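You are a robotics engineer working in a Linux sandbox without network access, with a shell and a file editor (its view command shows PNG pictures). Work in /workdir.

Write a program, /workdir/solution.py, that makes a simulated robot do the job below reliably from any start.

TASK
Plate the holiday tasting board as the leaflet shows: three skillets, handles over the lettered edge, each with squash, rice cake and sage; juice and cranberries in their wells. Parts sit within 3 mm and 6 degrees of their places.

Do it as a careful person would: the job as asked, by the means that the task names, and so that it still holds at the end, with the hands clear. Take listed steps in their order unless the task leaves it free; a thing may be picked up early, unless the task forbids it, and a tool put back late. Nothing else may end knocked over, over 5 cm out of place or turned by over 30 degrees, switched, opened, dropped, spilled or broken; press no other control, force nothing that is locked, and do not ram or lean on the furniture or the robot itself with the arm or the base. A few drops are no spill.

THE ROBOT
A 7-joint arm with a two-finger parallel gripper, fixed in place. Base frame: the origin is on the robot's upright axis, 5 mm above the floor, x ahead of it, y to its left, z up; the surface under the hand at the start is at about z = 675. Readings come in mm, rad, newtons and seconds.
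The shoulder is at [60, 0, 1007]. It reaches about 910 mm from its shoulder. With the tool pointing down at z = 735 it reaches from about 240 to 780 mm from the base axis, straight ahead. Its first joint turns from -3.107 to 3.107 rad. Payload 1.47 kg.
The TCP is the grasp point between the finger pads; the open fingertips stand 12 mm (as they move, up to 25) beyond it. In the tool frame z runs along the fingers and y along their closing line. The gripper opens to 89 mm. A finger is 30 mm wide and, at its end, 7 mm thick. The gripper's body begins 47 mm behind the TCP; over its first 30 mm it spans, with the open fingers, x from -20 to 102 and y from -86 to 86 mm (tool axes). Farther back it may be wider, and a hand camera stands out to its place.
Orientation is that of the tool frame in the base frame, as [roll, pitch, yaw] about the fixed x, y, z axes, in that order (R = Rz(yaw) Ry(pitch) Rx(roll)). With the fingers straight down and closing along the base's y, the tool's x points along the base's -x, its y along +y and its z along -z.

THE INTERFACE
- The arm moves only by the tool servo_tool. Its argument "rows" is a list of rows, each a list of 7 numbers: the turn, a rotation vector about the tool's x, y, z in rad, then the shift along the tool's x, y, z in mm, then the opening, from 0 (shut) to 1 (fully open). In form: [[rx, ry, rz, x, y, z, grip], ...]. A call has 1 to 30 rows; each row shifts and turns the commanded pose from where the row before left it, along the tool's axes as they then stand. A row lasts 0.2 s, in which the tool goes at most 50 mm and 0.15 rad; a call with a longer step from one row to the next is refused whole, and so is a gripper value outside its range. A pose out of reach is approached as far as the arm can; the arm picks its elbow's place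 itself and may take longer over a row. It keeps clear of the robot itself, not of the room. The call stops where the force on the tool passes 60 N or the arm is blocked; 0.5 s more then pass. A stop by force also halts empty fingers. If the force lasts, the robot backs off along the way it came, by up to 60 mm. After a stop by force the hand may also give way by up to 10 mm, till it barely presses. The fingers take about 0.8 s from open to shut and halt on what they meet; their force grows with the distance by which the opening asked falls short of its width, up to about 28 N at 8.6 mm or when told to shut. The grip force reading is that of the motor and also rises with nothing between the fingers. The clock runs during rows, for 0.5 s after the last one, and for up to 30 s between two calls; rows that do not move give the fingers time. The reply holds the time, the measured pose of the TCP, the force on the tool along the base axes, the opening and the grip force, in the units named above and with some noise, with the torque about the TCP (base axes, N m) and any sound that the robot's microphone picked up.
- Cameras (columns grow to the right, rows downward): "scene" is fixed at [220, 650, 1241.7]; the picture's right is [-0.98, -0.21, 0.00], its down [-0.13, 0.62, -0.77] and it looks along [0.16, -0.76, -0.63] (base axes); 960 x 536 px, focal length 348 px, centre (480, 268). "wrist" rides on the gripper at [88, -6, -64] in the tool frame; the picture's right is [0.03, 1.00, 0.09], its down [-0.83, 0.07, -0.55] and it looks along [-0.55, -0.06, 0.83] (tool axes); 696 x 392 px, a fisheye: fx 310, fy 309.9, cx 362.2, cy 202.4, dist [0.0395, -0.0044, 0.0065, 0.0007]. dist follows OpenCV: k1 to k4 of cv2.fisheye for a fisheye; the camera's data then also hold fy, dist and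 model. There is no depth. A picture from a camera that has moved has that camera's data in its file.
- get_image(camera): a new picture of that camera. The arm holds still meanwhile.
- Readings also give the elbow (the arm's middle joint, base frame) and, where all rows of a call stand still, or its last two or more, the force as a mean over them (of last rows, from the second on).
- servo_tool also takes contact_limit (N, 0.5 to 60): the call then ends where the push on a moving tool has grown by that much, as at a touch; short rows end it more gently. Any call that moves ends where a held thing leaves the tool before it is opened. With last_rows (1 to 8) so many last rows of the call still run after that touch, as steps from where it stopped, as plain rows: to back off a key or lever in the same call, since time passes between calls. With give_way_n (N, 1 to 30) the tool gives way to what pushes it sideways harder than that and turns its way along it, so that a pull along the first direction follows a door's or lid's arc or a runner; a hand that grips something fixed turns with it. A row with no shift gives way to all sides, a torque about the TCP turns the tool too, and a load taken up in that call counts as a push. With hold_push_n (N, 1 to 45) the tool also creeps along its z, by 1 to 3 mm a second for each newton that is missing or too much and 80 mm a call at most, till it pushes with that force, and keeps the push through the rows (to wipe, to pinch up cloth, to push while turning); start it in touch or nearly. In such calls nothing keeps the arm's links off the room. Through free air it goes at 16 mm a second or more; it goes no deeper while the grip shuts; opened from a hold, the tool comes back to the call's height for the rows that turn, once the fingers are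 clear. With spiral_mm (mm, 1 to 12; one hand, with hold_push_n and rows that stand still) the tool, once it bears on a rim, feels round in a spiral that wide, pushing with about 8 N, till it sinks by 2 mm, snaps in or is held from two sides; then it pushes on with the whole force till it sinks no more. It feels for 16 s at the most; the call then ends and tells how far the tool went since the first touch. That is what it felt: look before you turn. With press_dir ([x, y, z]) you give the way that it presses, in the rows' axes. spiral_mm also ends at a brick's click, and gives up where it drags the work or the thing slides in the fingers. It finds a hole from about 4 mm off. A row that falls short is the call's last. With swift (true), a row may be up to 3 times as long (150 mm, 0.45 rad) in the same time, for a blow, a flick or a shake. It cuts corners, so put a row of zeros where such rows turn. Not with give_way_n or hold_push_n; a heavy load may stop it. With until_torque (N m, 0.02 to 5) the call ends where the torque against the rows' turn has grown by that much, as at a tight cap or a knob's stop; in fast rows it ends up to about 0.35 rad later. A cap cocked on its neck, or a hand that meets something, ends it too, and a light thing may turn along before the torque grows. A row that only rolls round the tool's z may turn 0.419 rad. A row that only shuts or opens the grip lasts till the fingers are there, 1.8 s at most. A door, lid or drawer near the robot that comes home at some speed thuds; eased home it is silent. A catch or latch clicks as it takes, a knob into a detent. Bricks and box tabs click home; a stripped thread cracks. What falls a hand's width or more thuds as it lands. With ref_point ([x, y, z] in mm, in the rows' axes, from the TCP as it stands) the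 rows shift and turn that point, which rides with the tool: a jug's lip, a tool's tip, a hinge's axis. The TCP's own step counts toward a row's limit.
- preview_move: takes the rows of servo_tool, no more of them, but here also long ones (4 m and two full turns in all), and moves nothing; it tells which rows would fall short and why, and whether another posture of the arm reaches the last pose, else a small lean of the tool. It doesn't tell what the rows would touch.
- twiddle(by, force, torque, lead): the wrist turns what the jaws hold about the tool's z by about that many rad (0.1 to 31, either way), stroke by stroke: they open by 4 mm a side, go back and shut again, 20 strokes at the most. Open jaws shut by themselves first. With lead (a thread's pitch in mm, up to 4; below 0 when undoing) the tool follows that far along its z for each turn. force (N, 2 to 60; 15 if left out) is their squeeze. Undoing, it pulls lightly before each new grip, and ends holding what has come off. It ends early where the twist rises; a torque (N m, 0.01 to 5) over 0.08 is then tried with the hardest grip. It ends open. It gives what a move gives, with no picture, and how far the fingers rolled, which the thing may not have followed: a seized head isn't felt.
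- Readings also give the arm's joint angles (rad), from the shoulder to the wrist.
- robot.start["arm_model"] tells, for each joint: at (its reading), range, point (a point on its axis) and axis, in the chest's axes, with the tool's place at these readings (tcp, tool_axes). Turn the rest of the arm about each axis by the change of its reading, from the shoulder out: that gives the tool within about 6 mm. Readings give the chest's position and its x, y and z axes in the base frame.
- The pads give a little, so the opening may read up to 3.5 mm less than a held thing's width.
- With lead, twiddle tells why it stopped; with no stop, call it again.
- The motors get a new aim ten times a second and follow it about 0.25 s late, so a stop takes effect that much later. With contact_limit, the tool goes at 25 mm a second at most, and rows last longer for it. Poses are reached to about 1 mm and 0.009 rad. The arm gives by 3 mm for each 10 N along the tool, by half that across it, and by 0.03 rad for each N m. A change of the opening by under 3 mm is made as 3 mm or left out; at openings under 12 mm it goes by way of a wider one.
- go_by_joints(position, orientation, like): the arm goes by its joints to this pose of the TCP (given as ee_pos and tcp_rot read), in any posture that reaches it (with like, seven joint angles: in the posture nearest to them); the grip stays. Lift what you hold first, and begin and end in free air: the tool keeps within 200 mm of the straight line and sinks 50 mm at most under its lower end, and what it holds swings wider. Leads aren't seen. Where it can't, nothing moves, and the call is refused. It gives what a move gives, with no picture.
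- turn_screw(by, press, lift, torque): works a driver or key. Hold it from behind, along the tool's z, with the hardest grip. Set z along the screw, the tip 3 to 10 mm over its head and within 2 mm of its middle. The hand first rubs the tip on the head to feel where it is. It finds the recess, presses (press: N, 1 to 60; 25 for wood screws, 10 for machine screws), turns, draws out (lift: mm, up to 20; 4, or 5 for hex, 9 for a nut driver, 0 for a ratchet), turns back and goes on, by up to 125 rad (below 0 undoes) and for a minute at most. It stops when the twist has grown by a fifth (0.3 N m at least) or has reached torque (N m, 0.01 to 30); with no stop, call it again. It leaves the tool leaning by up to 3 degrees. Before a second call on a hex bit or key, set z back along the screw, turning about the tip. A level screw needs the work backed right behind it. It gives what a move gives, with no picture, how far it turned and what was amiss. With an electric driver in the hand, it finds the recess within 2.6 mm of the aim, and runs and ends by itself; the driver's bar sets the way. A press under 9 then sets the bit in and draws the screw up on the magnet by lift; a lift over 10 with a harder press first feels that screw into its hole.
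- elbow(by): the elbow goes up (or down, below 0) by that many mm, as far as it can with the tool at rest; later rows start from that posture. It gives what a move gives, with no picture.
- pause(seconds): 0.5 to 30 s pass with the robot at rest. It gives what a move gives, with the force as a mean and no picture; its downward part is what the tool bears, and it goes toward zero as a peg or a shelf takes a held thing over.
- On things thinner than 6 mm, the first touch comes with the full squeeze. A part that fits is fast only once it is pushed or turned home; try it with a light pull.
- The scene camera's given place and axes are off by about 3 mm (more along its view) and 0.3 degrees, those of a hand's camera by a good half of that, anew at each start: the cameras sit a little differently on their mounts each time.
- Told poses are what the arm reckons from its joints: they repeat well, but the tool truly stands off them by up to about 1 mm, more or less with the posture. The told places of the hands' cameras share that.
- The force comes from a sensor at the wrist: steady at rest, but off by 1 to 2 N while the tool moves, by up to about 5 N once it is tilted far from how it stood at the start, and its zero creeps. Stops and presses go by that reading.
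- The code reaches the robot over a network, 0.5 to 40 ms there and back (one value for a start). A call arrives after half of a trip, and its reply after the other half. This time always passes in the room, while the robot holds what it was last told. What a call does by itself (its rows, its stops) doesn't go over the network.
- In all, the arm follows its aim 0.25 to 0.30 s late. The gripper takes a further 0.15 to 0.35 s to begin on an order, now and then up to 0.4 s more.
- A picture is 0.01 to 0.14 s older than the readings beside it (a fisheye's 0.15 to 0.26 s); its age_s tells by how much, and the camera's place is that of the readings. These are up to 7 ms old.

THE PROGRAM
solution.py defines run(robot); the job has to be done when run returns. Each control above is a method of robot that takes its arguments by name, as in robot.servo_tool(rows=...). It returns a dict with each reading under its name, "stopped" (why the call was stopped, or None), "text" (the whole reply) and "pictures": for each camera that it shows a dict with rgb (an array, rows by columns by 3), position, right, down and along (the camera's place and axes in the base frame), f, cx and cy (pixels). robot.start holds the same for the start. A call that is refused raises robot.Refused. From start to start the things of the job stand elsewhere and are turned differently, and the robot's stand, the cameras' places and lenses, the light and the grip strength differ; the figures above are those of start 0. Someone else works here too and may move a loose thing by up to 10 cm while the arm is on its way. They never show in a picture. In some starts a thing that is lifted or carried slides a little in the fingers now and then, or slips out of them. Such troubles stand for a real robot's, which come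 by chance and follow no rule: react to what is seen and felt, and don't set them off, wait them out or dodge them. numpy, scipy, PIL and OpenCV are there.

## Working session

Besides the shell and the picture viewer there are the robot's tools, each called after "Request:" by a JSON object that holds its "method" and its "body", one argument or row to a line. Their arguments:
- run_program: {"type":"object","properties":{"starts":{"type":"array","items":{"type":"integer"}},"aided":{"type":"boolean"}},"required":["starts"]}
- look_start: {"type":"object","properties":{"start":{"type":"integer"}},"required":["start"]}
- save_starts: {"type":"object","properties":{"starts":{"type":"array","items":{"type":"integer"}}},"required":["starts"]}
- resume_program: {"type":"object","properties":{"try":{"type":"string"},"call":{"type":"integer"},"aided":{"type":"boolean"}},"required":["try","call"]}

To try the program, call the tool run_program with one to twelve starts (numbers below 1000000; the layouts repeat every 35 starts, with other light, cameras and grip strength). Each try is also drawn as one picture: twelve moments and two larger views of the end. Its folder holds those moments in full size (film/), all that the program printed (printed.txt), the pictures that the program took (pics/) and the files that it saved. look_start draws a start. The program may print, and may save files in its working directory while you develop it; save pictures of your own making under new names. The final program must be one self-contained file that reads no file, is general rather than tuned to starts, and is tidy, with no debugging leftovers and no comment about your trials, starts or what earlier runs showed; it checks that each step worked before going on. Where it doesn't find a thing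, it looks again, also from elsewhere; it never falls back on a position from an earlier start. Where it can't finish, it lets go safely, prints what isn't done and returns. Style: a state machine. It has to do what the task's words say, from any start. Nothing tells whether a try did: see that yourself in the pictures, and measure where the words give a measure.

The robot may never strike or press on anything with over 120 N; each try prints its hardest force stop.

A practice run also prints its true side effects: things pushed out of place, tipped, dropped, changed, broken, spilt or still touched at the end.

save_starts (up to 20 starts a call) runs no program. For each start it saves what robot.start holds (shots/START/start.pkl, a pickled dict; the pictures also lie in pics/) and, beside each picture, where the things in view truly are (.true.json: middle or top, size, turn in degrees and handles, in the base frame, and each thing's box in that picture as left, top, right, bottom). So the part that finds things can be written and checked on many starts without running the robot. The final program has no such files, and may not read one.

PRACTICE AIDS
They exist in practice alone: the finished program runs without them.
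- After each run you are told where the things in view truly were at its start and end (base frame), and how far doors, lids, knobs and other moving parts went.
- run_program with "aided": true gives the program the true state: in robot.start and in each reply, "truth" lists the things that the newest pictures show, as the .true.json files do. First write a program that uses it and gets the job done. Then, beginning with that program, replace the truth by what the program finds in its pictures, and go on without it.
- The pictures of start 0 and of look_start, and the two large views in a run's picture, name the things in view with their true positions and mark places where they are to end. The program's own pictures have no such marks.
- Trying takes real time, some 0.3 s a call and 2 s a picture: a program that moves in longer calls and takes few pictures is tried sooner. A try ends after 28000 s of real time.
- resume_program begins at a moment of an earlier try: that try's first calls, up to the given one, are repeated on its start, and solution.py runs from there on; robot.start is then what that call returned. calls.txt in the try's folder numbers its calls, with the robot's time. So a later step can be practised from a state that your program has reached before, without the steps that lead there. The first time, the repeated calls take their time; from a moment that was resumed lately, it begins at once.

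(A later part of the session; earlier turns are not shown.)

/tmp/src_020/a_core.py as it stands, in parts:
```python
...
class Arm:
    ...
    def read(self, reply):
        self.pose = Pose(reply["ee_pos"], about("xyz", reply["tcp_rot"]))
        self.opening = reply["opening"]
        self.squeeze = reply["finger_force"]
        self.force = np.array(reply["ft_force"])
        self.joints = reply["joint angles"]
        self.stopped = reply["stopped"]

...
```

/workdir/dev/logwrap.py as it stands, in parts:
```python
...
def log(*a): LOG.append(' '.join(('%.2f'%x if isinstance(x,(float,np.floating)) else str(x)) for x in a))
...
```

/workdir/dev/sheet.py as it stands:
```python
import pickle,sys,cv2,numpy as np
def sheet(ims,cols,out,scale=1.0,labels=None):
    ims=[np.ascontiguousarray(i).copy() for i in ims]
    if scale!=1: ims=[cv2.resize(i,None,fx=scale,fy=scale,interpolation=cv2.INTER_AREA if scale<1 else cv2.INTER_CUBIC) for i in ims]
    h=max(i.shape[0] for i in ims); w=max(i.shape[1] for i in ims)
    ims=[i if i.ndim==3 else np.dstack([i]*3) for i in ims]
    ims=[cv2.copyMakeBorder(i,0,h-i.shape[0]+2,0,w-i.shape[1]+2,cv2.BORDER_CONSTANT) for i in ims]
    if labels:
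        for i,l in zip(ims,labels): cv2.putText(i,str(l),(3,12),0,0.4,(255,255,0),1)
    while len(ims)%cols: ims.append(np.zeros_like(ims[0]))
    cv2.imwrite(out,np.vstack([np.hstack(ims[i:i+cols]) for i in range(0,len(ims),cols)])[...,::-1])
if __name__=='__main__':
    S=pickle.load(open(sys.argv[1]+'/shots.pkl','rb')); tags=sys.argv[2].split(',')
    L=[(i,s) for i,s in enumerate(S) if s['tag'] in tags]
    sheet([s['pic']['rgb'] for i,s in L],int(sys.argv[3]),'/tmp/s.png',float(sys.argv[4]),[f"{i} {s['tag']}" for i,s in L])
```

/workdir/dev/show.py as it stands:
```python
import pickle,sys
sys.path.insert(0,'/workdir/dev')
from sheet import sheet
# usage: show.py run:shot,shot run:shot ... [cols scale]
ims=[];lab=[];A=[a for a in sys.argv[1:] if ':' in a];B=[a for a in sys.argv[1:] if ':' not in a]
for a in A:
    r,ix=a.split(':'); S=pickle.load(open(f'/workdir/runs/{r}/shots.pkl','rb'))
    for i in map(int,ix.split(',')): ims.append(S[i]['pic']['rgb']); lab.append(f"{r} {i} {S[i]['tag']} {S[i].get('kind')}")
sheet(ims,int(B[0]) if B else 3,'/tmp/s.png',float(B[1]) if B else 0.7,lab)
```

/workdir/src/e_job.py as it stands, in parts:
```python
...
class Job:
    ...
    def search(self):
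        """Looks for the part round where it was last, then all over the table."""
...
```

```bash
cd /workdir; cp -r src /tmp/src_022; cd dev; python rep.py 022 | cut -c1-260; cd ../runs/022_start13; sed -n 8,150p log.txt | grep -v "^CHOOSE\|^    [a-z ]* \[.*tilt 0$" | sed 's/stopped in row/row/; s/the force on the tool changed by as much as was aske\?/touch/' | cut -c1-140
```

```text
022_start12 board [ 0.  -0.3] | skil 1.3 0.2 0.1 | squa 0.0/1.3 1.5/1.6 1.5/1.6 | rice 0.0/0.0 1.5/0.0 0.2/1.4 | sage 1.4/1.4 1.1/1.0 1.0/1.0 | juic 0.1 0.6 1.2
   maxN {'squash': 2.4, 'rice': 8.2, 'sage': 11.8, 'cranberry': 23.8} redo [] lowers 16 grasps 17 boardFalse 0 sag 0.84 cpu 33.77
022_start13 board [-0.4 -0.5] | skil 2.0 117.7 233.7 | squa 1.7/0.4 117.4/0.4 233.5/0.4 | rice 1.8/1.0 117.8/1.0 233.9/1.0 | sage 1.0/1.0 116.9/1.0 232.9/1.0 | juic 0.7 0.7 69.4
   maxN {'squash': 3.2, 'rice': 3.8, 'sage': 3.5, 'cranberry': 2.6} redo ['R:squash 2.10'] lowers 29 grasps 18 boardFalse 0 sag 17.23 cpu 63.56
022_start15 board [-0.1  0.9] | skil 2.0 0.6 1.4 | squa 1.9/0.5 1.3/0.9 1.0/0.7 | rice 0.5/1.4 1.3/0.0 0.7/1.4 | sage 1.4/1.0 0.5/1.4 1.2/1.0 | juic 0.9 0.9 0.6
   maxN {'squash': 2.7, 'rice': 2.8, 'sage': 5.2, 'cranberry': 2.3} redo [] lowers 16 grasps 16 boardFalse 0 sag 1.18 cpu 33.96
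022_start17 board [ 0.  -0.1] | skil 0.9 0.5 0.3 | squa 0.8/0.3 0.5/0.3 1.0/1.1 | rice 0.8/0.0 0.7/1.0 1.0/0.0 | sage 0.3/1.0 0.9/1.0 0.5/1.4 | juic 0.5 1.0 0.6
   maxN {'squash': 2.4, 'rice': 3.7, 'sage': 4.2, 'cranberry': 1.8} redo [] lowers 16 grasps 16 boardFalse 0 sag 9.02 cpu 33.19
022_start18 board [2.2 0.4] | skil 0.7 99.8 199.0 | squa 181.5/181.5 190.0/181.5 218.0/244.1 | rice 234.8/55.9 245.1/55.9 279.8/95.3 | sage 323.6/89.0 37° 330.4/89.0 37° 352.9/105.1 29° | juic 436.9 436.4 444.0
   maxN {} redo [] lowers 21 grasps 19 boardFalse 3 sag 18.05 cpu 69.21
022_start2 board [0.7 0. ] | skil 0.8 0.5 0.9 | squa 1.4/1.1 0.9/0.6 1.1/0.5 | rice 0.4/1.4 0.2/1.0 1.1/1.0 | sage 0.7/1.0 0.2/0.0 0.5/1.4 | juic 1.1 1.1 0.8
   maxN {'squash': 3.0, 'rice': 2.9, 'sage': 4.2, 'cranberry': 2.2} redo [] lowers 16 grasps 16 boardFalse 0 sag 0.49 cpu 30.68
022_start20 board [ 0.5 -0.7] | skil 0.3 2.3 2.0 | squa 0.8/0.9 1.9/1.1 0.8/1.6 | rice 1.1/1.4 1.9/0.0 2.2/1.4 | sage 2.1/1.0 2.0/1.0 1.8/2.0 | juic 1.0 0.0 0.4
   maxN {'squash': 2.1, 'rice': 3.0, 'sage': 5.1, 'cranberry': 1.5} redo ['R:sage 2.08'] lowers 19 grasps 20 boardFalse 1 sag 1.15 cpu 36.97
022_start23 board [-0.1 -0.2] | skil 1.2 1.0 1.5 | squa 1.3/0.7 1.7/2.2 0.2/1.3 | rice 1.6/1.0 1.4/2.2 1.6/1.4 | sage 2.5/1.0 2.0/1.0 1.1/1.0 | juic 1.6 1.4 1.4
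   maxN {'squash': 3.5, 'rice': 15.2, 'sage': 4.3, 'cranberry': 2.2} redo [] lowers 16 grasps 18 boardFalse 0 sag 5.03 cpu 33.82
022_start24 board [0.6 0.7] | skil 1.0 0.9 1.2 | squa 0.5/0.5 0.4/0.5 0.7/0.9 | rice 0.5/1.0 1.4/1.4 0.7/0.0 | sage 0.5/1.0 1.3/1.0 1.3/1.0 | juic 1.7 0.3 1.8
   maxN {'squash': 3.9, 'rice': 3.1, 'sage': 3.7, 'cranberry': 1.9} redo [] lowers 17 grasps 18 boardFalse 0 sag 1.14 cpu 34.43
022_start4 board [-0.9 -0.4] | skil 0.5 1.4 1.4 | squa 1.2/0.7 0.4/1.8 1.6/1.8 | rice 1.2/0.0 0.7/1.0 0.7/2.0 | sage 1.2/0.0 0.4/1.0 0.7/1.0 | juic 0.6 1.1 1.3
   maxN {'squash': 2.5, 'rice': 2.9, 'sage': 3.3, 'cranberry': 2.2} redo [] lowers 20 grasps 16 boardFalse 0 sag 17.8 cpu 32.30
022_start9 board [0.2 0.4] | skil 0.6 0.6 0.3 | squa 0.7/1.2 1.0/1.1 1.2/1.1 | rice 2.2/2.2 1.0/0.0 99.0/99.0 | sage 1.5/3.2 1.6/1.4 98.2/1.4 | juic 1.0 0.7 0.4
   maxN {'squash': 3.4, 'rice': 15.9, 'sage': 2.2, 'cranberry': 1.6} redo ['R:sage 2.11'] lowers 16 grasps 19 boardFalse 3 sag 1.05 cpu 51.41
    stop 46 row 11: touch [ 442.3 -228.1  803.1] [0.  0.1 0.5]
    calibrate 6 [ 439.4 -168.5  777.8] -112.65 363.37 [ 2.4  1.6 -1.6] [ 2.1  3.1 -0.3] 0.36
TAKE_STOCK call 47 shot 13 
    measure_tall 96.84
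    find_leaflet 0.92 [ 534.6 -220.8  753. ] -22.45 416.00
    measure_tall 96.87
    find_leaflet 0.94 [ 530.  -230.6  753. ] -23.95 404.00
    measure_tall 96.25
    find_leaflet 0.94 [ 531.6 -226.9  753.2] -23.95 404.00
    cranberry pot [ 651.4 -608.5  753.2] -
LOOK call 128 shot 40 skillet
    seen [ 258.3 -414.9  753.2] true [ 0.5 -0.5 -0.2] 0 tilt 0 r 471 cost 0.63 [-1.8  0.1  0. ] [-0.3  0.1 -0. ] 0
GRASP call 132 shot 41 skillet
    there 0.88 [ 0.1 -0.3  0. ]
    grip 6.64 19.60 28.50
    measure_held_skillet 14.26 [  0.2  -6.  -16.2]
    width 19.64 19.60 ask 6.64 N 28.30
CARRY call 141 shot 43 skillet
    measure_held_skillet None None
  !! Setback('the skillet has swung down in the fingers')
SET_ASIDE call 144 shot 44 skillet
CARRY call 144 shot 44 skillet
    inhand [  2.8  20.2 -86.5] 0 tilt 45 19.60 27.80
SET_DOWN call 145 shot 44 skillet
    stop 148 row 9: touch [ 289.8 -432.7  790.9] [ 0.5  0.1 -0.3]
    stop 150 row 5: touch [ 289.3 -433.3  790.9] [-0.1  0.  -0.2]
    lower [ 0.2 -0.6  1.9] 27.50
LOOK call 152 shot 44 skillet
    seen [ 410.2 -423.6  753.2] true [-0.1 -1.2 -0.2] 0 tilt 0 r 595 cost 0.59 [2.3 0.1 0. ] [-0.3  0.1 -0. ] 0
GRASP call 156 shot 45 skillet
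    there 0.07 [-1.1  0.9  0. ]
  !! Setback('the skillet is not under the fingers')
LOOK call 161 shot 46 skillet
    seen [ 277.7 -500.1  753.2] true [ 0.  -0.3 -0.2] 0 tilt 0 r 489 cost 0.36 [-0.7  0.1  0. ] [-0.3  0.1 -0. ] 0
GRASP call 165 shot 47 skillet
    there 0.90 [ 0.3 -0.1  0. ]
    grip 6.64 19.60 27.40
    measure_held_skillet 14.76 [ -0.2  -6.3 -16.7]
    width 19.64 19.60 ask 6.64 N 28.10
CARRY call 174 shot 49 skillet
    measure_held_skillet None None
  !! Setback('the skillet has swung down in the fingers')
SET_ASIDE call 177 shot 50 skillet
CARRY call 177 shot 50 skillet
    inhand [ -9.5  23.1 -93.9] 0 tilt 51 19.60 27.60
SET_DOWN call 178 shot 50 skillet
    stop 181 row 9: touch [ 253.1 -436.   791.5] [0. 0. 0.]
    lower [-0.1  0.5  2.4] 27.90
LOOK call 183 shot 50 skillet
    seen [ 276.7 -499.1  753.2] true [-0.2 -0.2 -0.2] -1 tilt 0 r 475 cost 0.22 [-0.1  0.1 -0. ] [-0.3  0.1 -0. ] 0
GRASP call 187 shot 51 skillet
    there 0.91 [ 0.3 -0.3  0. ]
    grip 6.64 19.60 27.70
    measure_held_skillet 14.56 [ -0.3  -6.  -16.4]
    width 19.64 19.60 ask 6.64 N 27.80
CARRY call 196 shot 53 skillet
    measure_held_skillet None None
  !! Setback('the skillet has swung down in the fingers')
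SET_ASIDE call 199 shot 54 skillet
CARRY call 199 shot 54 skillet
    inhand [ -19.8   51.8 -114.1] 0 tilt 85 19.60 27.70
SET_DOWN call 200 shot 54 skillet
    stop 201 row 6: touch [ 275.8 -494.8  898.5] [ 0.   0.  -2.3]
    stop 202 row 2: touch [ 275.4 -495.4  898.3] [-0.4  0.2 -2.9]
    lower [ 22.2 -58.7 109.9] 27.90
  !! Setback('something is in the way of the skillet')
SET_ASIDE call 203 shot 54 skillet
CARRY call 203 shot 54 skillet
    inhand [ -18.8   49.9 -113.1] 0 tilt 82 19.60 27.60
SET_DOWN call 204 shot 54 skillet
    stop 205 row 5: touch [ 275.5 -494.8  897.5] [ 0.3  0.  -3.1]
    stop 206 row 2: touch [ 275.2 -494.3  897.2] [ 0.2 -0.2 -3.4]
    lower [ 22.  -57.6 108.8] 27.80
  !! Setback('something is in the way of the skillet')
SET_ASIDE call 207 shot 54 skillet
CARRY call 207 shot 54 skillet
    inhand [ -18.5   48.3 -113.1] 0 tilt 80 19.60 27.80
SET_DOWN call 208 shot 54 skillet
    stop 209 row 6: touch [ 274.7 -493.7  896.6] [ 0.  -0.2 -3. ]
    stop 210 row 2: touch [ 274.9 -493.6  896.3] [ 0.1  0.  -3.4]
    lower [ 21.7 -56.9 107.9] 28.00
  !! Setback('something is in the way of the skillet')
SET_ASIDE call 211 shot 54 skillet
CARRY call 211 shot 54 skillet
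    inhand [ -17.8   46.8 -113.4] 0 tilt 78 19.60 28.30
SET_DOWN call 212 shot 54 skillet
    stop 213 row 6: touch [ 274.5 -492.7  895.4] [ 0.2 -0.3 -3.2]
    stop 214 row 2: touch [ 274.8 -492.6  895.1] [ 0.   0.1 -3.2]
    lower [ 21.6 -55.9 106.7] 27.60
  !! Setback('something is in the way of the skillet')
SET_ASIDE call 215 shot 54 skillet
CARRY call 215 shot 54 skillet
    inhand [ -17.4   45.1 -111.9] 0 tilt 77 19.60 28.00
SET_DOWN call 216 shot 54 skillet
    stop 217 row 6: touch [ 273.4 -492.6  894.1] [ 0.3 -0.3 -3.1]
    stop 218 row 2: touch [ 274.1 -492.4  893.6] [-0.2 -0.1 -3.3]
    lower [ 20.9 -55.7 105.2] 27.20
  !! Setback('something is in the way of the skillet')
SET_ASIDE call 219 shot 54 skillet
CARRY call 219 shot 54 skillet
    inhand [ -16.8   43.2 -111.1] 0 tilt 74 19.60 28.40
SET_DOWN call 220 shot 54 skillet
    stop 221 row 7: touch [ 272.8 -490.5  890.8] [ 0.2 -0.2 -3.5]
    stop 222 row 3: touch [ 272.2 -489.   886.5] [ 0.3 -0.3 -3.7]
    lower [ 19.  -52.3  98.1] 28.00
  !! Setback('something is in the way of the skillet')
SET_ASIDE call 223 shot 54 skillet
CARRY call 223 shot 54 skillet
    inhand [ -13.6   36.5 -108. ] 0 tilt 66 19.60 28.10
SET_DOWN call 224 shot 54 skillet
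    stop 225 row 10: touch [ 270.1 -483.2  879.1] [ 0.3  0.1 -3.6]
    stop 226 row 3: touch [ 270.  -482.3  877.1] [ 0.1  0.1 -3.5]
    lower [ 16.8 -45.6  88.7] 28.00
  !! Setback('something is in the way of the skillet')
SET_ASIDE call 227 shot 54 skillet
CARRY call 227 shot 54 skillet
    inhand [-11.4  28.6 -99.7] 0 tilt 57 19.60 27.70
SET_DOWN call 228 shot 54 skillet
    stop 229 row 11: touch [ 269.5 -479.8  875.6] [ 0.1 -0.1 -3.4]
    stop 230 row 3: touch [ 268.8 -478.8  872. ] [ 0.2 -0.3 -3.4]
    lower [ 15.6 -42.1  83.6] 27.80
  !! Setback('something is in the way of the skillet')
SET_ASIDE call 231 shot 54 skillet
CARRY call 231 shot 54 skillet
    inhand [ -9.6  24.5 -93.5] 0 tilt 50 19.60 27.60
```

```bash
cd /workdir/dev && cat > sag.py <<'EOF'
"""per skillet grasp: scale, pitch, sag readings"""
import sys,glob,re,os
for pat in sys.argv[1:]:
  for d in sorted(glob.glob(f'/workdir/runs/{pat}*')):
    L=open(d+'/log.txt').read().split('\n'); out=[]; cur=None
    wide=[float(re.search(r'\] \S+ (\S+) \[',l).group(1))/320 for l in L if l.startswith('    calibrate')][-1]
    tall=[float(l.split()[1])/86 for l in L if 'measure_tall' in l][-1]
    for l in L:
        if l.startswith('    seen'): ang=re.findall(r'\[([^\]]*)\]',l)[-2].split(); w=l.split()[-1]
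        if l.startswith('GRASP'): cur=['p%s r%s w%s:'%(ang[1],ang[2],w[0])] if 'skillet' in l else None; out.append(cur)
        if cur and 'measure_held' in l: cur.append('X' if 'None' in l else '%.0f'%float(l.split()[1]))
        if cur and 'inhand' in l: cur.append('(t%s)'%l.split('tilt')[1].split()[0])
        if cur and 'left the tool' in l and '!!' in l: cur.append('LOST')
    print(os.path.basename(d),'wide %.3f tall %.3f'%(wide,tall),' | '.join(' '.join(c[:8]) for c in out if c and len(c)>1).replace('r-0. ','').replace('r0. ',''))
EOF
python sag.py 018 020 021 022
```

```text
018_start14 wide 0.971 tall 0.883 p0. w0: 0 0 0 0 0 (t0) | p0. w1: 0 0 0 0 0 0 0 | p0.7 w2: 1 1 1 1 (t2)
018_start16 wide 1.089 tall 0.964 p0.1 w0: 1 1 2 2 (t0) | p0.1 w1: 1 0 0 0 (t0) | p0. r-0.7 wN: (t1) | p0.1 w2: 0 0 0 0 0 (t0)
018_start22 wide 1.050 tall 0.886 p0.1 w0: 0 0 0 (t0) | p0. w1: 1 1 1 1 (t0) | p0. r0.8 wN: (t2) | p0.1 w2: 1 1 1 1 0 1 1
018_start3 wide 1.033 tall 0.954 p0. w0: 0 1 1 (t1) | p0. w1: 1 0 1 (t0) | p0.1 w2: 0 0 0 0 (t1)
020_start22 wide 1.049 tall 0.880 p0.1 w0: 1 1 1 (t1) | p0. w1: 0 0 0 0 (t1) | p0. r0.8 wN: (t2) | p0.1 w2: 1 1 0 0 1 0 1
020_start3 wide 1.032 tall 0.958 p0. w0: 1 0 1 (t1) | p0. w1: 0 0 1 (t1) | p0.1 w2: 0 1 0 0 (t1)
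020_start5 wide 1.129 tall 1.126 p0.1 w0: 1 0 0 0 1 0 0 | p0.1 w1: 1 3 4 4 (t1) | p0.1 w2: 0 0 0 0 0 (t0)
020_start7 wide 1.097 tall 0.880 p0.1 w0: 14 0 0 0 (t1) | p0.1 w1: 0 0 0 (t0) | p0. r0.8 wN: (t2) | p0.1 w2: 1 1 1 0 (t0)
021_start0 wide 0.992 tall 1.007 p0. w0: 0 0 0 0 (t0) | p0. w1: 0 0 0 (t0) | p0. r-0.7 wN: (t0) | p0. w2: 0 0 0 (t0)
021_start1 wide 1.070 tall 0.930 p0. w0: 1 0 1 (t1) | p0.1 w1: 0 0 1 (t0) | p0.1 w2: 13 13 13 (t2)
021_start10 wide 1.036 tall 1.040 p0. w0: LOST | p0.1 w0: 0 0 0 0 0 (t0) | p0. w1: 0 0 0 1 (t0) | p0. r0.7 wN: (t1) | p0. w2: 4 0 0 3 0 3 (t4)
021_start11 wide 0.989 tall 0.987 p0. w0: 0 6 5 6 (t1) | p0. w1: 0 1 2 2 (t1) | p0. r-0.7 wN: (t2) | p0. w2: 1 1 2 12 12 (t2)
021_start15 wide 1.038 tall 0.876 p0.1 w0: 0 0 0 0 (t0) | p0.1 w1: 0 0 0 0 0 0 0 | p0.1 w2: 0 0 0 1 (t0)
021_start19 wide 1.091 tall 1.012 p0.1 w0: 0 0 0 17 0 (t0) | p0. w1: 0 12 0 0 0 13 (t13) | p0. r0.7 wN: (t0) | p0. w2: 0 0 0 0 0 0 0
021_start21 wide 1.015 tall 1.008 p0.1 w0: 1 0 1 0 1 (t1) | p0.1 w1: 0 0 0 (t1) | p0. w2: 0 1 1 0 0 0 0
021_start24 wide 1.124 tall 1.160 p0.1 w0: 13 0 12 0 0 (t0) | p0.1 w1: 0 2 1 1 1 11 2 | p0. r0.7 wN: (t1) | p0.1 w2: 1 1 10 11 16 2 (t2)
021_start6 wide 1.142 tall 1.042 p0.1 w0: 1 1 0 0 0 0 0 | p0. w1: 0 0 14 0 0 17 (t17) | p0.1 w2: 12 1 1 1 1 1 1
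021_start8 wide 1.125 tall 1.063 p0. w0: 1 6 0 0 (t1) | p0.1 w1: 8 1 7 1 1 (t1) | p0.1 w2: 1 0 0 0 (t0)
022_start12 wide 1.079 tall 1.012 p0. w0: 1 0 0 0 (t0) | p0.1 w1: 1 0 1 0 (t0) | p0. w2: 1 0 1 1 1 1 0
022_start13 wide 1.136 tall 1.119 p0.1 w0: 14 X (t45) | p0.1 w0: 15 X (t51) | p0.1 w0: 15 X (t85) (t82) (t80) (t78) (t77) | p0. w0: 10 13 17 X (t85) (t79) (t71) | p0.1 w0: 14 X (t46) | p0. w0: 11 12 13 14 14 14 (t1) | p0.1 w1: 15 X (t46) | p0.1 w1: 15 X (t48) | p0.1 w1: 14 X (t45) | p0.1 w1: 16 X (t47)
022_start15 wide 1.039 tall 0.885 p0.1 w0: 1 1 1 1 (t1) | p0.1 w1: 1 1 1 1 1 1 1 | p0.1 w2: 0 0 0 1 (t0)
022_start17 wide 0.952 tall 0.932 p0. w0: 9 9 9 9 9 (t1) | p0. w1: 8 8 9 9 (t2) | p0. w2: 8 9 9 (t1)
022_start18 wide 0.974 tall 0.997 p0. w0: 14 LOST | p0. w0: 12 X (t52) | p0. w0: 14 X (t52) (t49) | p0. w0: 12 X (t52) | p0. w0: 8 9 10 9 10 (t1) | p0. w0: 8 LOST | p0. w0: 8 9 9 (t1) | p0. w1: 16 X (t53) | p0. w1: 12 X (t52) | p0. w1: 14 X (t52) | p0. w1: 12 X (t56) (t52) | p0. w1: 14 X (t53) | p0. w1: 18 X (t78) (t72) | p0. w1: 13 X (t53) | p0. w1: 12 X (t52) | p0. w1: 18 X (t53) | p0. w1: 12 X (t52) | p0. w1: 17 X (t52) (t51) | p0. w1: 12 X (t52)
022_start2 wide 1.080 tall 0.965 p0.1 w0: 0 0 0 0 0 0 (t0) | p0.1 w1: 0 0 0 0 0 0 (t0) | p0.1 w2: 0 0 0 0 (t0)
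022_start20 wide 0.934 tall 0.997 p0. w0: 1 0 0 0 1 (t1) | p0. w1: 0 0 0 0 1 1 (t1) | p-0.2 wN: 0 0 (t0) | p0. w2: 0 0 0 0 0 (t0)
022_start23 wide 0.984 tall 0.924 p0. w0: 1 1 0 1 1 (t1) | p0. w1: 0 0 1 1 5 5 5 | p0. w2: 0 LOST | p0. w2: 1 LOST | p0. w2: 1 0 0 0 0 1 0
022_start24 wide 1.123 tall 1.150 p0.1 w0: 0 0 0 0 0 (t0) | p0.1 w1: 0 0 0 0 0 0 0 | p0. r0.7 wN: (t1) | p0.1 w2: 1 1 1 1 1 1 (t1)
022_start4 wide 0.988 tall 0.979 p0. w0: 18 17 17 17 (t2) | p0. w1: 16 16 17 16 (t2) | p0. w2: 18 17 18 18 17 (t3)
022_start9 wide 0.979 tall 0.898 p0. w0: 0 0 0 0 0 0 0 | p0. w0: 1 1 0 1 (t1) | p0. w1: 0 0 LOST | p0. w1: 0 0 0 0 (t0) | p0. w2: LOST | p0.4 w2: 1 0 1 (t0)
```

```bash
cd /workdir/dev && cat > t13.py <<'EOF'
from lib import *
import os,re
for d in sorted(glob.glob('/workdir/runs/018*')+glob.glob('/workdir/runs/02*')):
    L=open(d+'/log.txt').read().split('\n')
    for i,l in enumerate(L):
        if l.startswith('    seen') and l.endswith('None') and abs(float(re.findall(r'\[([^\]]*)\]',l)[-2].split()[2]))>0.3:
            print(os.path.basename(d),l[9:]); print('     ',' ;'.join(x.strip() for x in L[i+1:i+14] if x.split()[:1] in(['width'],['inhand'],['lower'])))
EOF
python t13.py | cut -c1-220; cat plantest.py; grep -n "ft_force\|force" ../runs/022_start13/calls.txt | head -3; sed -n 130,145p ../runs/022_start13/calls.txt | cut -c1-200
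```

```text
018_start16 [ 809.3 -283.9  775.7] true [ 0.5 -0.1  0.3] 1 tilt 0 r 745 cost 11.20 [ 1.7  0.  -0.7] [ 0.2  0.  -0.7] None
      width 6.10 5.20 ask -6.90 N 26.90 ;inhand [-1.2  1.5 -3.9] 1 tilt 1 5.20 27.00 ;lower [0.4 0.3 1.4] 26.80
018_start22 [ 691.4 -340.8  750.1] true [-0.2 -0.2 -0.1] 1 tilt 0 r 668 cost 12.29 [-1.1  0.   0.8] [-0.7  0.   0.8] None
      width 5.88 5.20 ask -7.12 N 27.30 ;inhand [-2.1  0.8 -5.2] 0 tilt 2 5.20 27.00 ;lower [ 0.1 -1.2  1.1] 27.10
020_start22 [ 691.4 -340.7  750.4] true [-0.2 -0.2 -0.4] 1 tilt 0 r 667 cost 12.48 [-1.1  0.   0.8] [-0.7  0.   0.8] None
      width 5.87 5.20 ask -7.13 N 26.70 ;inhand [-1.6  0.7 -5.7] 1 tilt 2 5.20 26.60 ;lower [ 0.3 -0.4  1.5] 26.60
020_start7 [ 512.6 -565.1  751.5] true [ 1.2 -0.  -0.5] 0 tilt 0 r 701 cost 13.57 [-0.4  0.   0.8] [-0.4  0.   0.8] None
      width 6.14 5.20 ask -6.86 N 27.40 ;inhand [-0.9  0.1 -3.4] 0 tilt 2 5.20 27.40 ;lower [ 0.5 -0.3  2.7] 26.70
021_start0 [ 621.8 -264.   674.4] true [ 0.2 -1.4  0.6] 1 tilt 0 r 614 cost 10.14 [ 0.1  0.  -0.7] [-0.5  0.  -0.7] None
      width 5.56 5.70 ask -7.44 N 27.20 ;inhand [ 0.9  1.3 -2.4] -1 tilt 0 5.70 26.90 ;lower [ 0.5 -0.2  1.5] 27.10
021_start10 [ 625.1 -509.8  766.9] true [ 0.6 -0.5  0.1] 0 tilt 0 r 708 cost 10.29 [-1.7  0.   0.7] [-1.1  0.   0.7] None
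      width 5.80 5.60 ask -7.20 N 27.70 ;inhand [-0.1  2.  -2.7] 1 tilt 1 5.60 27.60 ;lower [-0.1 -0.5  2.2] 27.50
021_start11 [ 701.  -387.7  659.7] true [ 0.1 -0.2  0.3] 1 tilt 0 r 703 cost 10.93 [ 2.1  0.  -0.7] [ 1.7  0.  -0.7] None
      width 5.54 5.60 ask -7.46 N 23.40 ;inhand [-1.6  1.6 -7. ] 1 tilt 2 5.60 23.50 ;lower [0.5 0.1 1.9] 23.50
021_start19 [ 638.7 -475.7  725.7] true [-0.4 -0.6  0.3] 0 tilt 0 r 724 cost 10.26 [-0.4  0.   0.7] [0.1 0.  0.7] None
      width 6.11 5.50 ask -6.89 N 27.90 ;inhand [-2.5 -1.  -2.2] 0 tilt 0 5.50 27.50 ;lower [-0.  -0.2  1.3] 27.50
021_start24 [ 775.8 -373.2  829.2] true [ 1.8  1.4 -0.2] 0 tilt 0 r 755 cost 10.78 [-1.2  0.   0.7] [-0.5  0.   0.7] None
      width 6.30 5.60 ask -6.70 N 27.40 ;inhand [-1.2 -0.1 -2.2] -1 tilt 1 5.60 27.60 ;lower [-0.5  0.   1.2] 27.10
022_start24 [ 775.7 -373.6  829.1] true [ 1.9  1.7 -0.1] 0 tilt 0 r 755 cost 11.21 [-1.2  0.   0.7] [-0.5  0.   0.7] None
      width 6.29 5.60 ask -6.71 N 27.50 ;inhand [-2.   0.8 -2.2] -1 tilt 1 5.60 27.30 ;lower [-0.3 -0.5  1.4] 26.80
from lib import *
import json
for s in (map(int,sys.argv[1:]) if sys.argv[1:] else range(25)):
    T0=json.load(open(f'/workdir/shots/{s}/pics/000_scene.true.json'))['things']; W=World()
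    b=T0[0]; W.wide=b['size'][0]/320; W.tall=T0[2]['size'][2]/86; W.table=b['foot_top_z'][0]
    W.board=upright([*b['centre'][:2],W.table+22*W.tall],np.radians(b['yaw']))
    for k in KINDS: W.parts+=[Part(k,truepose(k,t,W.wide)) for t in T0 if NAMES[k] in t['name']]
    W.tray_spots=[p.pose.p for p in W.parts if p.kind.food]; W.table_spots=[p.pose.p for p in W.parts if not p.kind.food]
    J=Job.__new__(Job); J.world=W
    out=[];t0=time.time()
    while J.choose() is State.LOOK:
        part=J.part; k=part.kind; part.tries+=1; P=J.make_plan()
        if P is None: out.append(f'NONE {k.name} r{span(part.pose.p):.0f};'); part.tries=99; continue
        a=tool_angles(P.pick); c=tool_angles(P.put)
        if P.cost>7 or P.well is None or max(abs(a[0]),abs(c[0]))>2.95: out.append(f'{k.name[:4]}{"*" if P.well is None else ""} r{span(part.pose.p):.0f} c{P.cost:.0f} t{a[0]:.2f}/{c[0]:.2f} p{a[1]:.2f} ro{a[2]:.1f};')
        q=P.put@P.hold.tool.inverse()
        if P.well is None: part.pose=upright(q.p,q.yaw)
        else: part.pose=W.place(k,P.well); part.placed=True; part.well=P.well
    print(s,round(time.time()-t0),*out,flush=True)
130 175.2 s servo_tool
131 177.0 s servo_tool
132 177.0 s get_image
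133 179.3 s servo_tool
134 179.3 s preview_move
135 181.1 s servo_tool
136 181.1 s get_image
137 183.3 s servo_tool
138 184.7 s servo_tool
139 185.7 s pause
140 187.3 s servo_tool
141 187.3 s get_image
142 189.2 s servo_tool
143 189.2 s get_image
144 190.5 s servo_tool
145 194.7 s servo_tool
```

```bash
cd /workdir/runs; f() { sed 's/stopped in row/row/; s/the force on the tool changed by as much as was aske\?/touch/' | grep -v "^CHOOSE" | cut -c1-150; }; grep -n -B12 -A22 "rice cake was not lifted" 022_start9/log.txt | f; echo ======; grep -n -B3 -A22 "board is not where" 022_start18/log.txt | f;  echo =====; grep -n -B6 -A16 "board is not where" 022_start20/log.txt | f
```

```text
198-    stop 298 row 6: touch [511.6 198.3 794.4] [-0.1  0.8  0.8]
199-    lower [ 0.3  0.5 -0.7] 2.20
200-CHECK call 300 shot 74 rice cake
201-    board_shift [ 0.2 -0.6  0. ] 0.99
202-    RESULT rice cake True 1.90 0.00 [1.5 1.1 0. ] true [1.7 1.4 0.1]  tilt 0
203-CHOOSE call 304 shot 75 
204-LOOK call 304 shot 75 rice cake
205-    seen [543.8 435.3 734.3] true [0.2 0.7 0.7]  tilt 0 r 651 cost 0.06 [-0.2  0.   0. ] [0.3 0.  0. ] 1
206-GRASP call 307 shot 76 rice cake
207-    there 0.83 [-0.2 -0.3  0. ]
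208-    grip 34.47 34.40 12.30
209-    stop 315 row 1: the held thing left the tool; the commanded pose is  [544.2 435.  773.4] [-0.1  0.2 -0.7]
210:  !! Setback('the rice cake was not lifted: row 1: the held thing left the tool; the commanded pose is now the measured one')
211-SEARCH call 317 shot 77 rice cake
212-    find_stray ('rice cake', array([601.7, 466.7, 731.3]), 0)
213-CHOOSE call 324 shot 79 
214-LOOK call 324 shot 79 rice cake
215-    seen [602.4 466.6 731.3] true [-0.4  1.4  3.7]  tilt 0 r 715 cost 0.74 [0.1 0.1 0. ] [0.5 0.1 0. ] 1
216-GRASP call 327 shot 80 rice cake
217-    there 0.95 [-1.3 -1.4  0. ]
218-    grip 34.47 35.20 2.60
219-    width 38.67 35.20 ask 34.47 N 2.40
220-CARRY call 335 shot 81 rice cake
221-    board_shift [ 0.1 -0.6  0. ] 0.93
222-    inhand [0.2 0.4 2.3]  tilt 1 35.20 3.20
223-SET_DOWN call 337 shot 82 rice cake
224-    stop 339 row 21: touch [532.1  99.5 794.4] [ 0.1 -0.2  0.6]
225-    stop 341 row 6: touch [532.5  99.6 794.4] [0.  0.1 0.1]
226-    stop 343 row 6: touch [531.4  99.6 794.1] [0.4 0.1 0.6]
227-    lower [ 0.6  0.2 -3. ] 2.40
228-CHECK call 345 shot 82 rice cake
229-    board_shift [ 0.1 -0.8  0. ] 0.96
230-    RESULT rice cake True 1.43 0.00 [ 1.  -0.4  0. ] true [1.  0.5 0.1]  tilt 0
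231-CHOOSE call 349 shot 83 
232-LOOK call 349 shot 83 rice cake
======
113-    measure_held_skillet 8.82 [ 0.  -3.7 -8.9]
114-    measure_held_skillet 9.51 [ 0.4 -3.8 -9.6]
115-    board_shift None 0.08
116:  !! Setback('the board is not where it was')
117-SET_ASIDE call 161 shot 35 skillet
118-CARRY call 161 shot 35 skillet
119-    measure_held_skillet 9.06 [ 0.2 -3.7 -9.2]
120-    measure_held_skillet 9.63 [ 0.3 -4.  -9.7]
121-    inhand [ 0.9 -0.5 -1.7] 0 tilt 1 16.80 28.00
122-SET_DOWN call 166 shot 37 skillet
123-    stop 168 row 9: touch [ 331.  -165.2  735.6] [ 0.   0.1 -2.6]
124-    stop 170 row 5: touch [ 332.1 -165.2  735.6] [ 0.   0.1 -2.1]
125-    stop 172 row 4: touch [ 331.4 -165.   735.3] [ 0.1  0.2 -2.8]
126-    lower [ 0.1 -0.4  1.6] 28.20
127-CHOOSE call 174 shot 37 
128-FIND_BOARD call 174 shot 37 skillet
129-    board_shift None 0.07
130-    board_shift None 0.04
131-    find_moved_board [459.8 158.6 722. ] 0.96
132-    board_shift [ 0.  -0.5  0. ] 0.84
133-CHOOSE call 184 shot 40 
134-LOOK call 184 shot 40 skillet
135-    seen [ 380.7 -126.3  700.1] true [ 2.  -0.7  1.9] 0 tilt 0 r 319 cost 0.79 [1.2 0.  0. ] [1.4 0.  0. ] 0
136-GRASP call 187 shot 41 skillet
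137-    there 0.89 [ 0.1 -0.6  0. ]
138-    grip 3.86 16.80 28.00
=====
332-GRASP call 466 shot 99 juice bottle
333-    there 1.00 [-0.4  0.3  0. ]
334-    grip 5.03 17.90 28.10
335-    width 18.03 17.90 ask 5.03 N 28.00
336-CARRY call 474 shot 100 juice bottle
337-    board_shift None 0.20
338:  !! Setback('the board is not where it was')
339-SET_ASIDE call 478 shot 101 juice bottle
340-CARRY call 478 shot 101 juice bottle
341-    inhand [ 0.3 -0.3  0.2]  tilt 0 17.90 28.20
342-SET_DOWN call 479 shot 101 juice bottle
343-    stop 481 row 11: touch [ 546.  -318.3  792.3] [-1.   0.6 -0.3]
344-    stop 483 row 4: touch [ 546.2 -318.   792.2] [-0.8  0.8 -0.5]
345-    stop 485 row 5: touch [ 546.  -318.   792.1] [-0.9  0.3 -0.5]
346-    stop 487 row 5: touch [ 546.2 -318.1  792.1] [-0.5  0.5 -0.7]
347-    lower [ 0.7 -0.8 -0.1] 27.80
348-CHOOSE call 489 shot 101 
349-FIND_BOARD call 489 shot 101 juice bottle
350-    board_shift [-0.3 -0.1  0. ] 0.97
351-CHOOSE call 493 shot 102 
352-LOOK call 493 shot 102 juice bottle
353-    seen [ 546.  -317.1  694.2] true [ 1.  -0.9 -0.2]  tilt 0 r 580 cost 0.06 [0.1 0.  0. ] [-0.5  0.   0. ] 2
354-GRASP call 496 shot 103 juice bottle
```

```bash
cd /workdir/runs; for r in 9 13 18; do sed -n '/^TAKE_STOCK/,/^CHOOSE/p' 022_start$r/log.txt | cut -c1-100; done; grep -h "find_leaflet" 02[012]*/log.txt | cut -c17- | tr '\n' ';'; cd ../dev; python show.py 022_start13:2,4,9 022_start9:2,4,6 022_start18:4,39 022_start20:100 3 0.9
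```

```text
TAKE_STOCK call 50 shot 14 
    measure_tall 77.24
    find_leaflet 0.94 [714.  181.3 731.3] -1.28 368.00
    juice bottle [ 380.1 -222.6  731.3] [-0.1  0.6 -0.3]  tilt 0
    juice bottle [ 356.1 -122.6  731.3] [-0.1 -1.4 -0.3]  tilt 0
    juice bottle [ 682.1 -280.6  731.3] [ 0.9 -1.4 -0.3]  tilt 0
    skillet [ 578.1 -170.6  731.3] [-0.7 -1.5 -0.3] 0 tilt 0
    skillet [ 482.1 -130.6  731.3] [-0.9  0.  -0.3] 1 tilt 0
    skillet [364.1  93.4 731.3] [-0.2 -0.2 -0.3] -2 tilt 0
    cranberry pot [ 480.1 -278.6  731.3] -
    squash [464.1 347.4 734.3] [-0.1  0.6  0.7]  tilt 0
    squash [608.1 387.4 734.3] [ 1.9 -0.4  0.7]  tilt 0
    squash [534.1 339.4 734.3] [ 0.9 -0.4  0.7]  tilt 0
    sage [432.1 501.4 734.3] [ 0.9 -0.4  0.5] 0 tilt 0
    sage [518.1 509.4 734.3] [ 0.9 -0.4  0.5] 0 tilt 0
    sage [604.1 517.4 734.3] [-0.1  0.6  0.5] 0 tilt 0
    rice cake [414.1 427.4 734.3] [ 1.9 -0.4  0.7]  tilt 0
    rice cake [544.1 435.4 734.3] [-0.1  0.6  0.7]  tilt 0
    rice cake [1116.1  111.4  734.3] [-514.1  356.6    0.7]  tilt 0
CHOOSE call 50 shot 14 
TAKE_STOCK call 47 shot 13 
    measure_tall 96.84
    find_leaflet 0.92 [ 534.6 -220.8  753. ] -22.45 416.00
    measure_tall 96.87
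    find_leaflet 0.94 [ 530.  -230.6  753. ] -23.95 404.00
    measure_tall 96.25
    find_leaflet 0.94 [ 531.6 -226.9  753.2] -23.95 404.00
    juice bottle [ 297.4 -588.5  753.2] [ 0.6 -0.5 -0.2]  tilt 0
    juice bottle [ 501.4 -578.5  753.2] [ 0.6  0.5 -0.2]  tilt 0
    juice bottle [ 371.4 -728.5  753.2] [-0.4  0.5 -0.2]  tilt 0
    skillet [ 409.4 -422.5  753.2] [ 0.8 -2.3 -0.2] 0 tilt 0
    skillet [ 257.4 -414.5  753.2] [ 1.4 -1.  -0.2] 0 tilt 0
    cranberry pot [ 651.4 -608.5  753.2] -
    squash [651.4 117.5 756.9] [ 1.6 -0.5  0.1]  tilt 0
    squash [587.4 143.5 756.9] [0.6 0.5 0.1]  tilt 0
    squash [509.4 151.5 756.9] [-0.4 -1.5  0.1]  tilt 0
    sage [621.4 293.5 756.9] [ 0.6 -0.5 -0.1] -2 tilt 0
    sage [525.4 313.5 756.9] [ 1.6 -0.5 -0.1] 0 tilt 0
    sage [715.4 271.5 756.9] [ 1.6  0.5 -0.1] 0 tilt 0
    rice cake [507.4 247.5 756.9] [0.6 1.5 0.1]  tilt 0
    rice cake [579.4 205.5 756.9] [ 1.6 -0.5  0.1]  tilt 0
    rice cake [673.4 187.5 756.9] [ 0.6 -0.5  0.1]  tilt 0
CHOOSE call 128 shot 40 
TAKE_STOCK call 44 shot 12 
    measure_tall 85.70
    find_leaflet 0.93 [545.4 203.3 700.1] 88.23 344.00
    juice bottle [ 468.5 -300.4  700.1] [ 2.5 -0.6  1.9]  tilt 0
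    juice bottle [ 432.5 -222.4  700.1] [ 2.5 -0.6  1.9]  tilt 0
    juice bottle [ 582.5 -302.4  700.1] [ 3.5 -1.6  1.9]  tilt 0
    skillet [ 520.5 -114.4  700.1] [ 3.9 -1.2  1.9] 0 tilt 0
    skillet [670.5 -64.4 700.1] [ 3.7 -0.5  1.9] 0 tilt 0
    skillet [ 380.5 -126.4  700.1] [ 2.5 -1.6  1.9] 0 tilt 0
    cranberry pot [ 732.5 -208.4  700.1] -
    squash [556.5 347.6 703.4] [3.5 2.4 1.6]  tilt 0
    squash [546.5 409.6 703.4] [ 13.5 -59.6   1.6]  tilt 0
    squash [464.5 399.6 703.4] [ 25.5 -64.6   1.6]  tilt 0
    sage [458.5 467.6 703.4] [2.5 1.4 1.4] -1 tilt 0
    sage [382.5 449.6 703.4] [2.5 1.4 1.4] 1 tilt 0
    sage [534.5 485.6 703.4] [3.5 2.4 1.4] -1 tilt 0
    rice cake [382.5 357.6 703.4] [1.5 1.4 1.6]  tilt 0
    rice cake [1174.5    5.6  703.4] [-625.5  405.4    1.6]  tilt 0
    rice cake [1066.5 -138.4  703.4] [-517.5  549.4    1.6]  tilt 0
CHOOSE call 44 shot 12 
 0.94 [685.4 -40.6 750.4] -5.71 428.00; 0.98 [728.8 -44.2 665.6] -12.94 440.00; 0.99 [ 669.  -128.   797.7] -14.26 476.00; 0.98 [ 775.  -107.3  751.5] -1.01 392.00; 0.98 [746.5 150.9 674.4] 6.59 416.00; 0.98 [654.4 -60.2 664.3] -5.45 392.00; 0.95 [ 669.9 -165.1  766.9] -7.88 416.00; 0.96 [681.7 -45.5 659.7] -12.31 404.00; 0.98 [782.4 159.  673.7] 20.18 428.00; 0.97 [613.   73.9 725.7] -2.17 464.00; 0.98 [ 694.2 -176.   694.9] -10.75 380.00; 0.96 [697.2  -8.  829.2] 0.15 440.00; 0.97 [416.8 548.1 832.1] 44.12 440.00; 0.98 [760.8 129.3 810.7] 19.33 464.00; 0.96 [692.2 116.1 662.2] 0.84 392.00; 0.92 [ 534.6 -220.8  753. ] -22.45 416.00; 0.94 [ 530.  -230.6  753. ] -23.95 404.00; 0.94 [ 531.6 -226.9  753.2] -23.95 404.00; 0.98 [782.4 159.  673.6] 20.18 428.00; 0.98 [679.6 197.5 691.7] 12.34 392.00; 0.93 [545.4 203.3 700.1] 88.23 344.00; 0.97 [ 769.8 -215.5  702. ] -13.80 404.00; 0.93 [ 676.1 -100.6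  694.2] -7.44 380.00; 0.96 [783.  -14.  736.9] 1.85 380.00; 0.96 [697.3  -8.1 829.1] 0.14 440.00; 0.98 [726.9 115.  733.4] 12.16 392.00; 0.94 [714.  181.3 731.3] -1.28 368.00;
```

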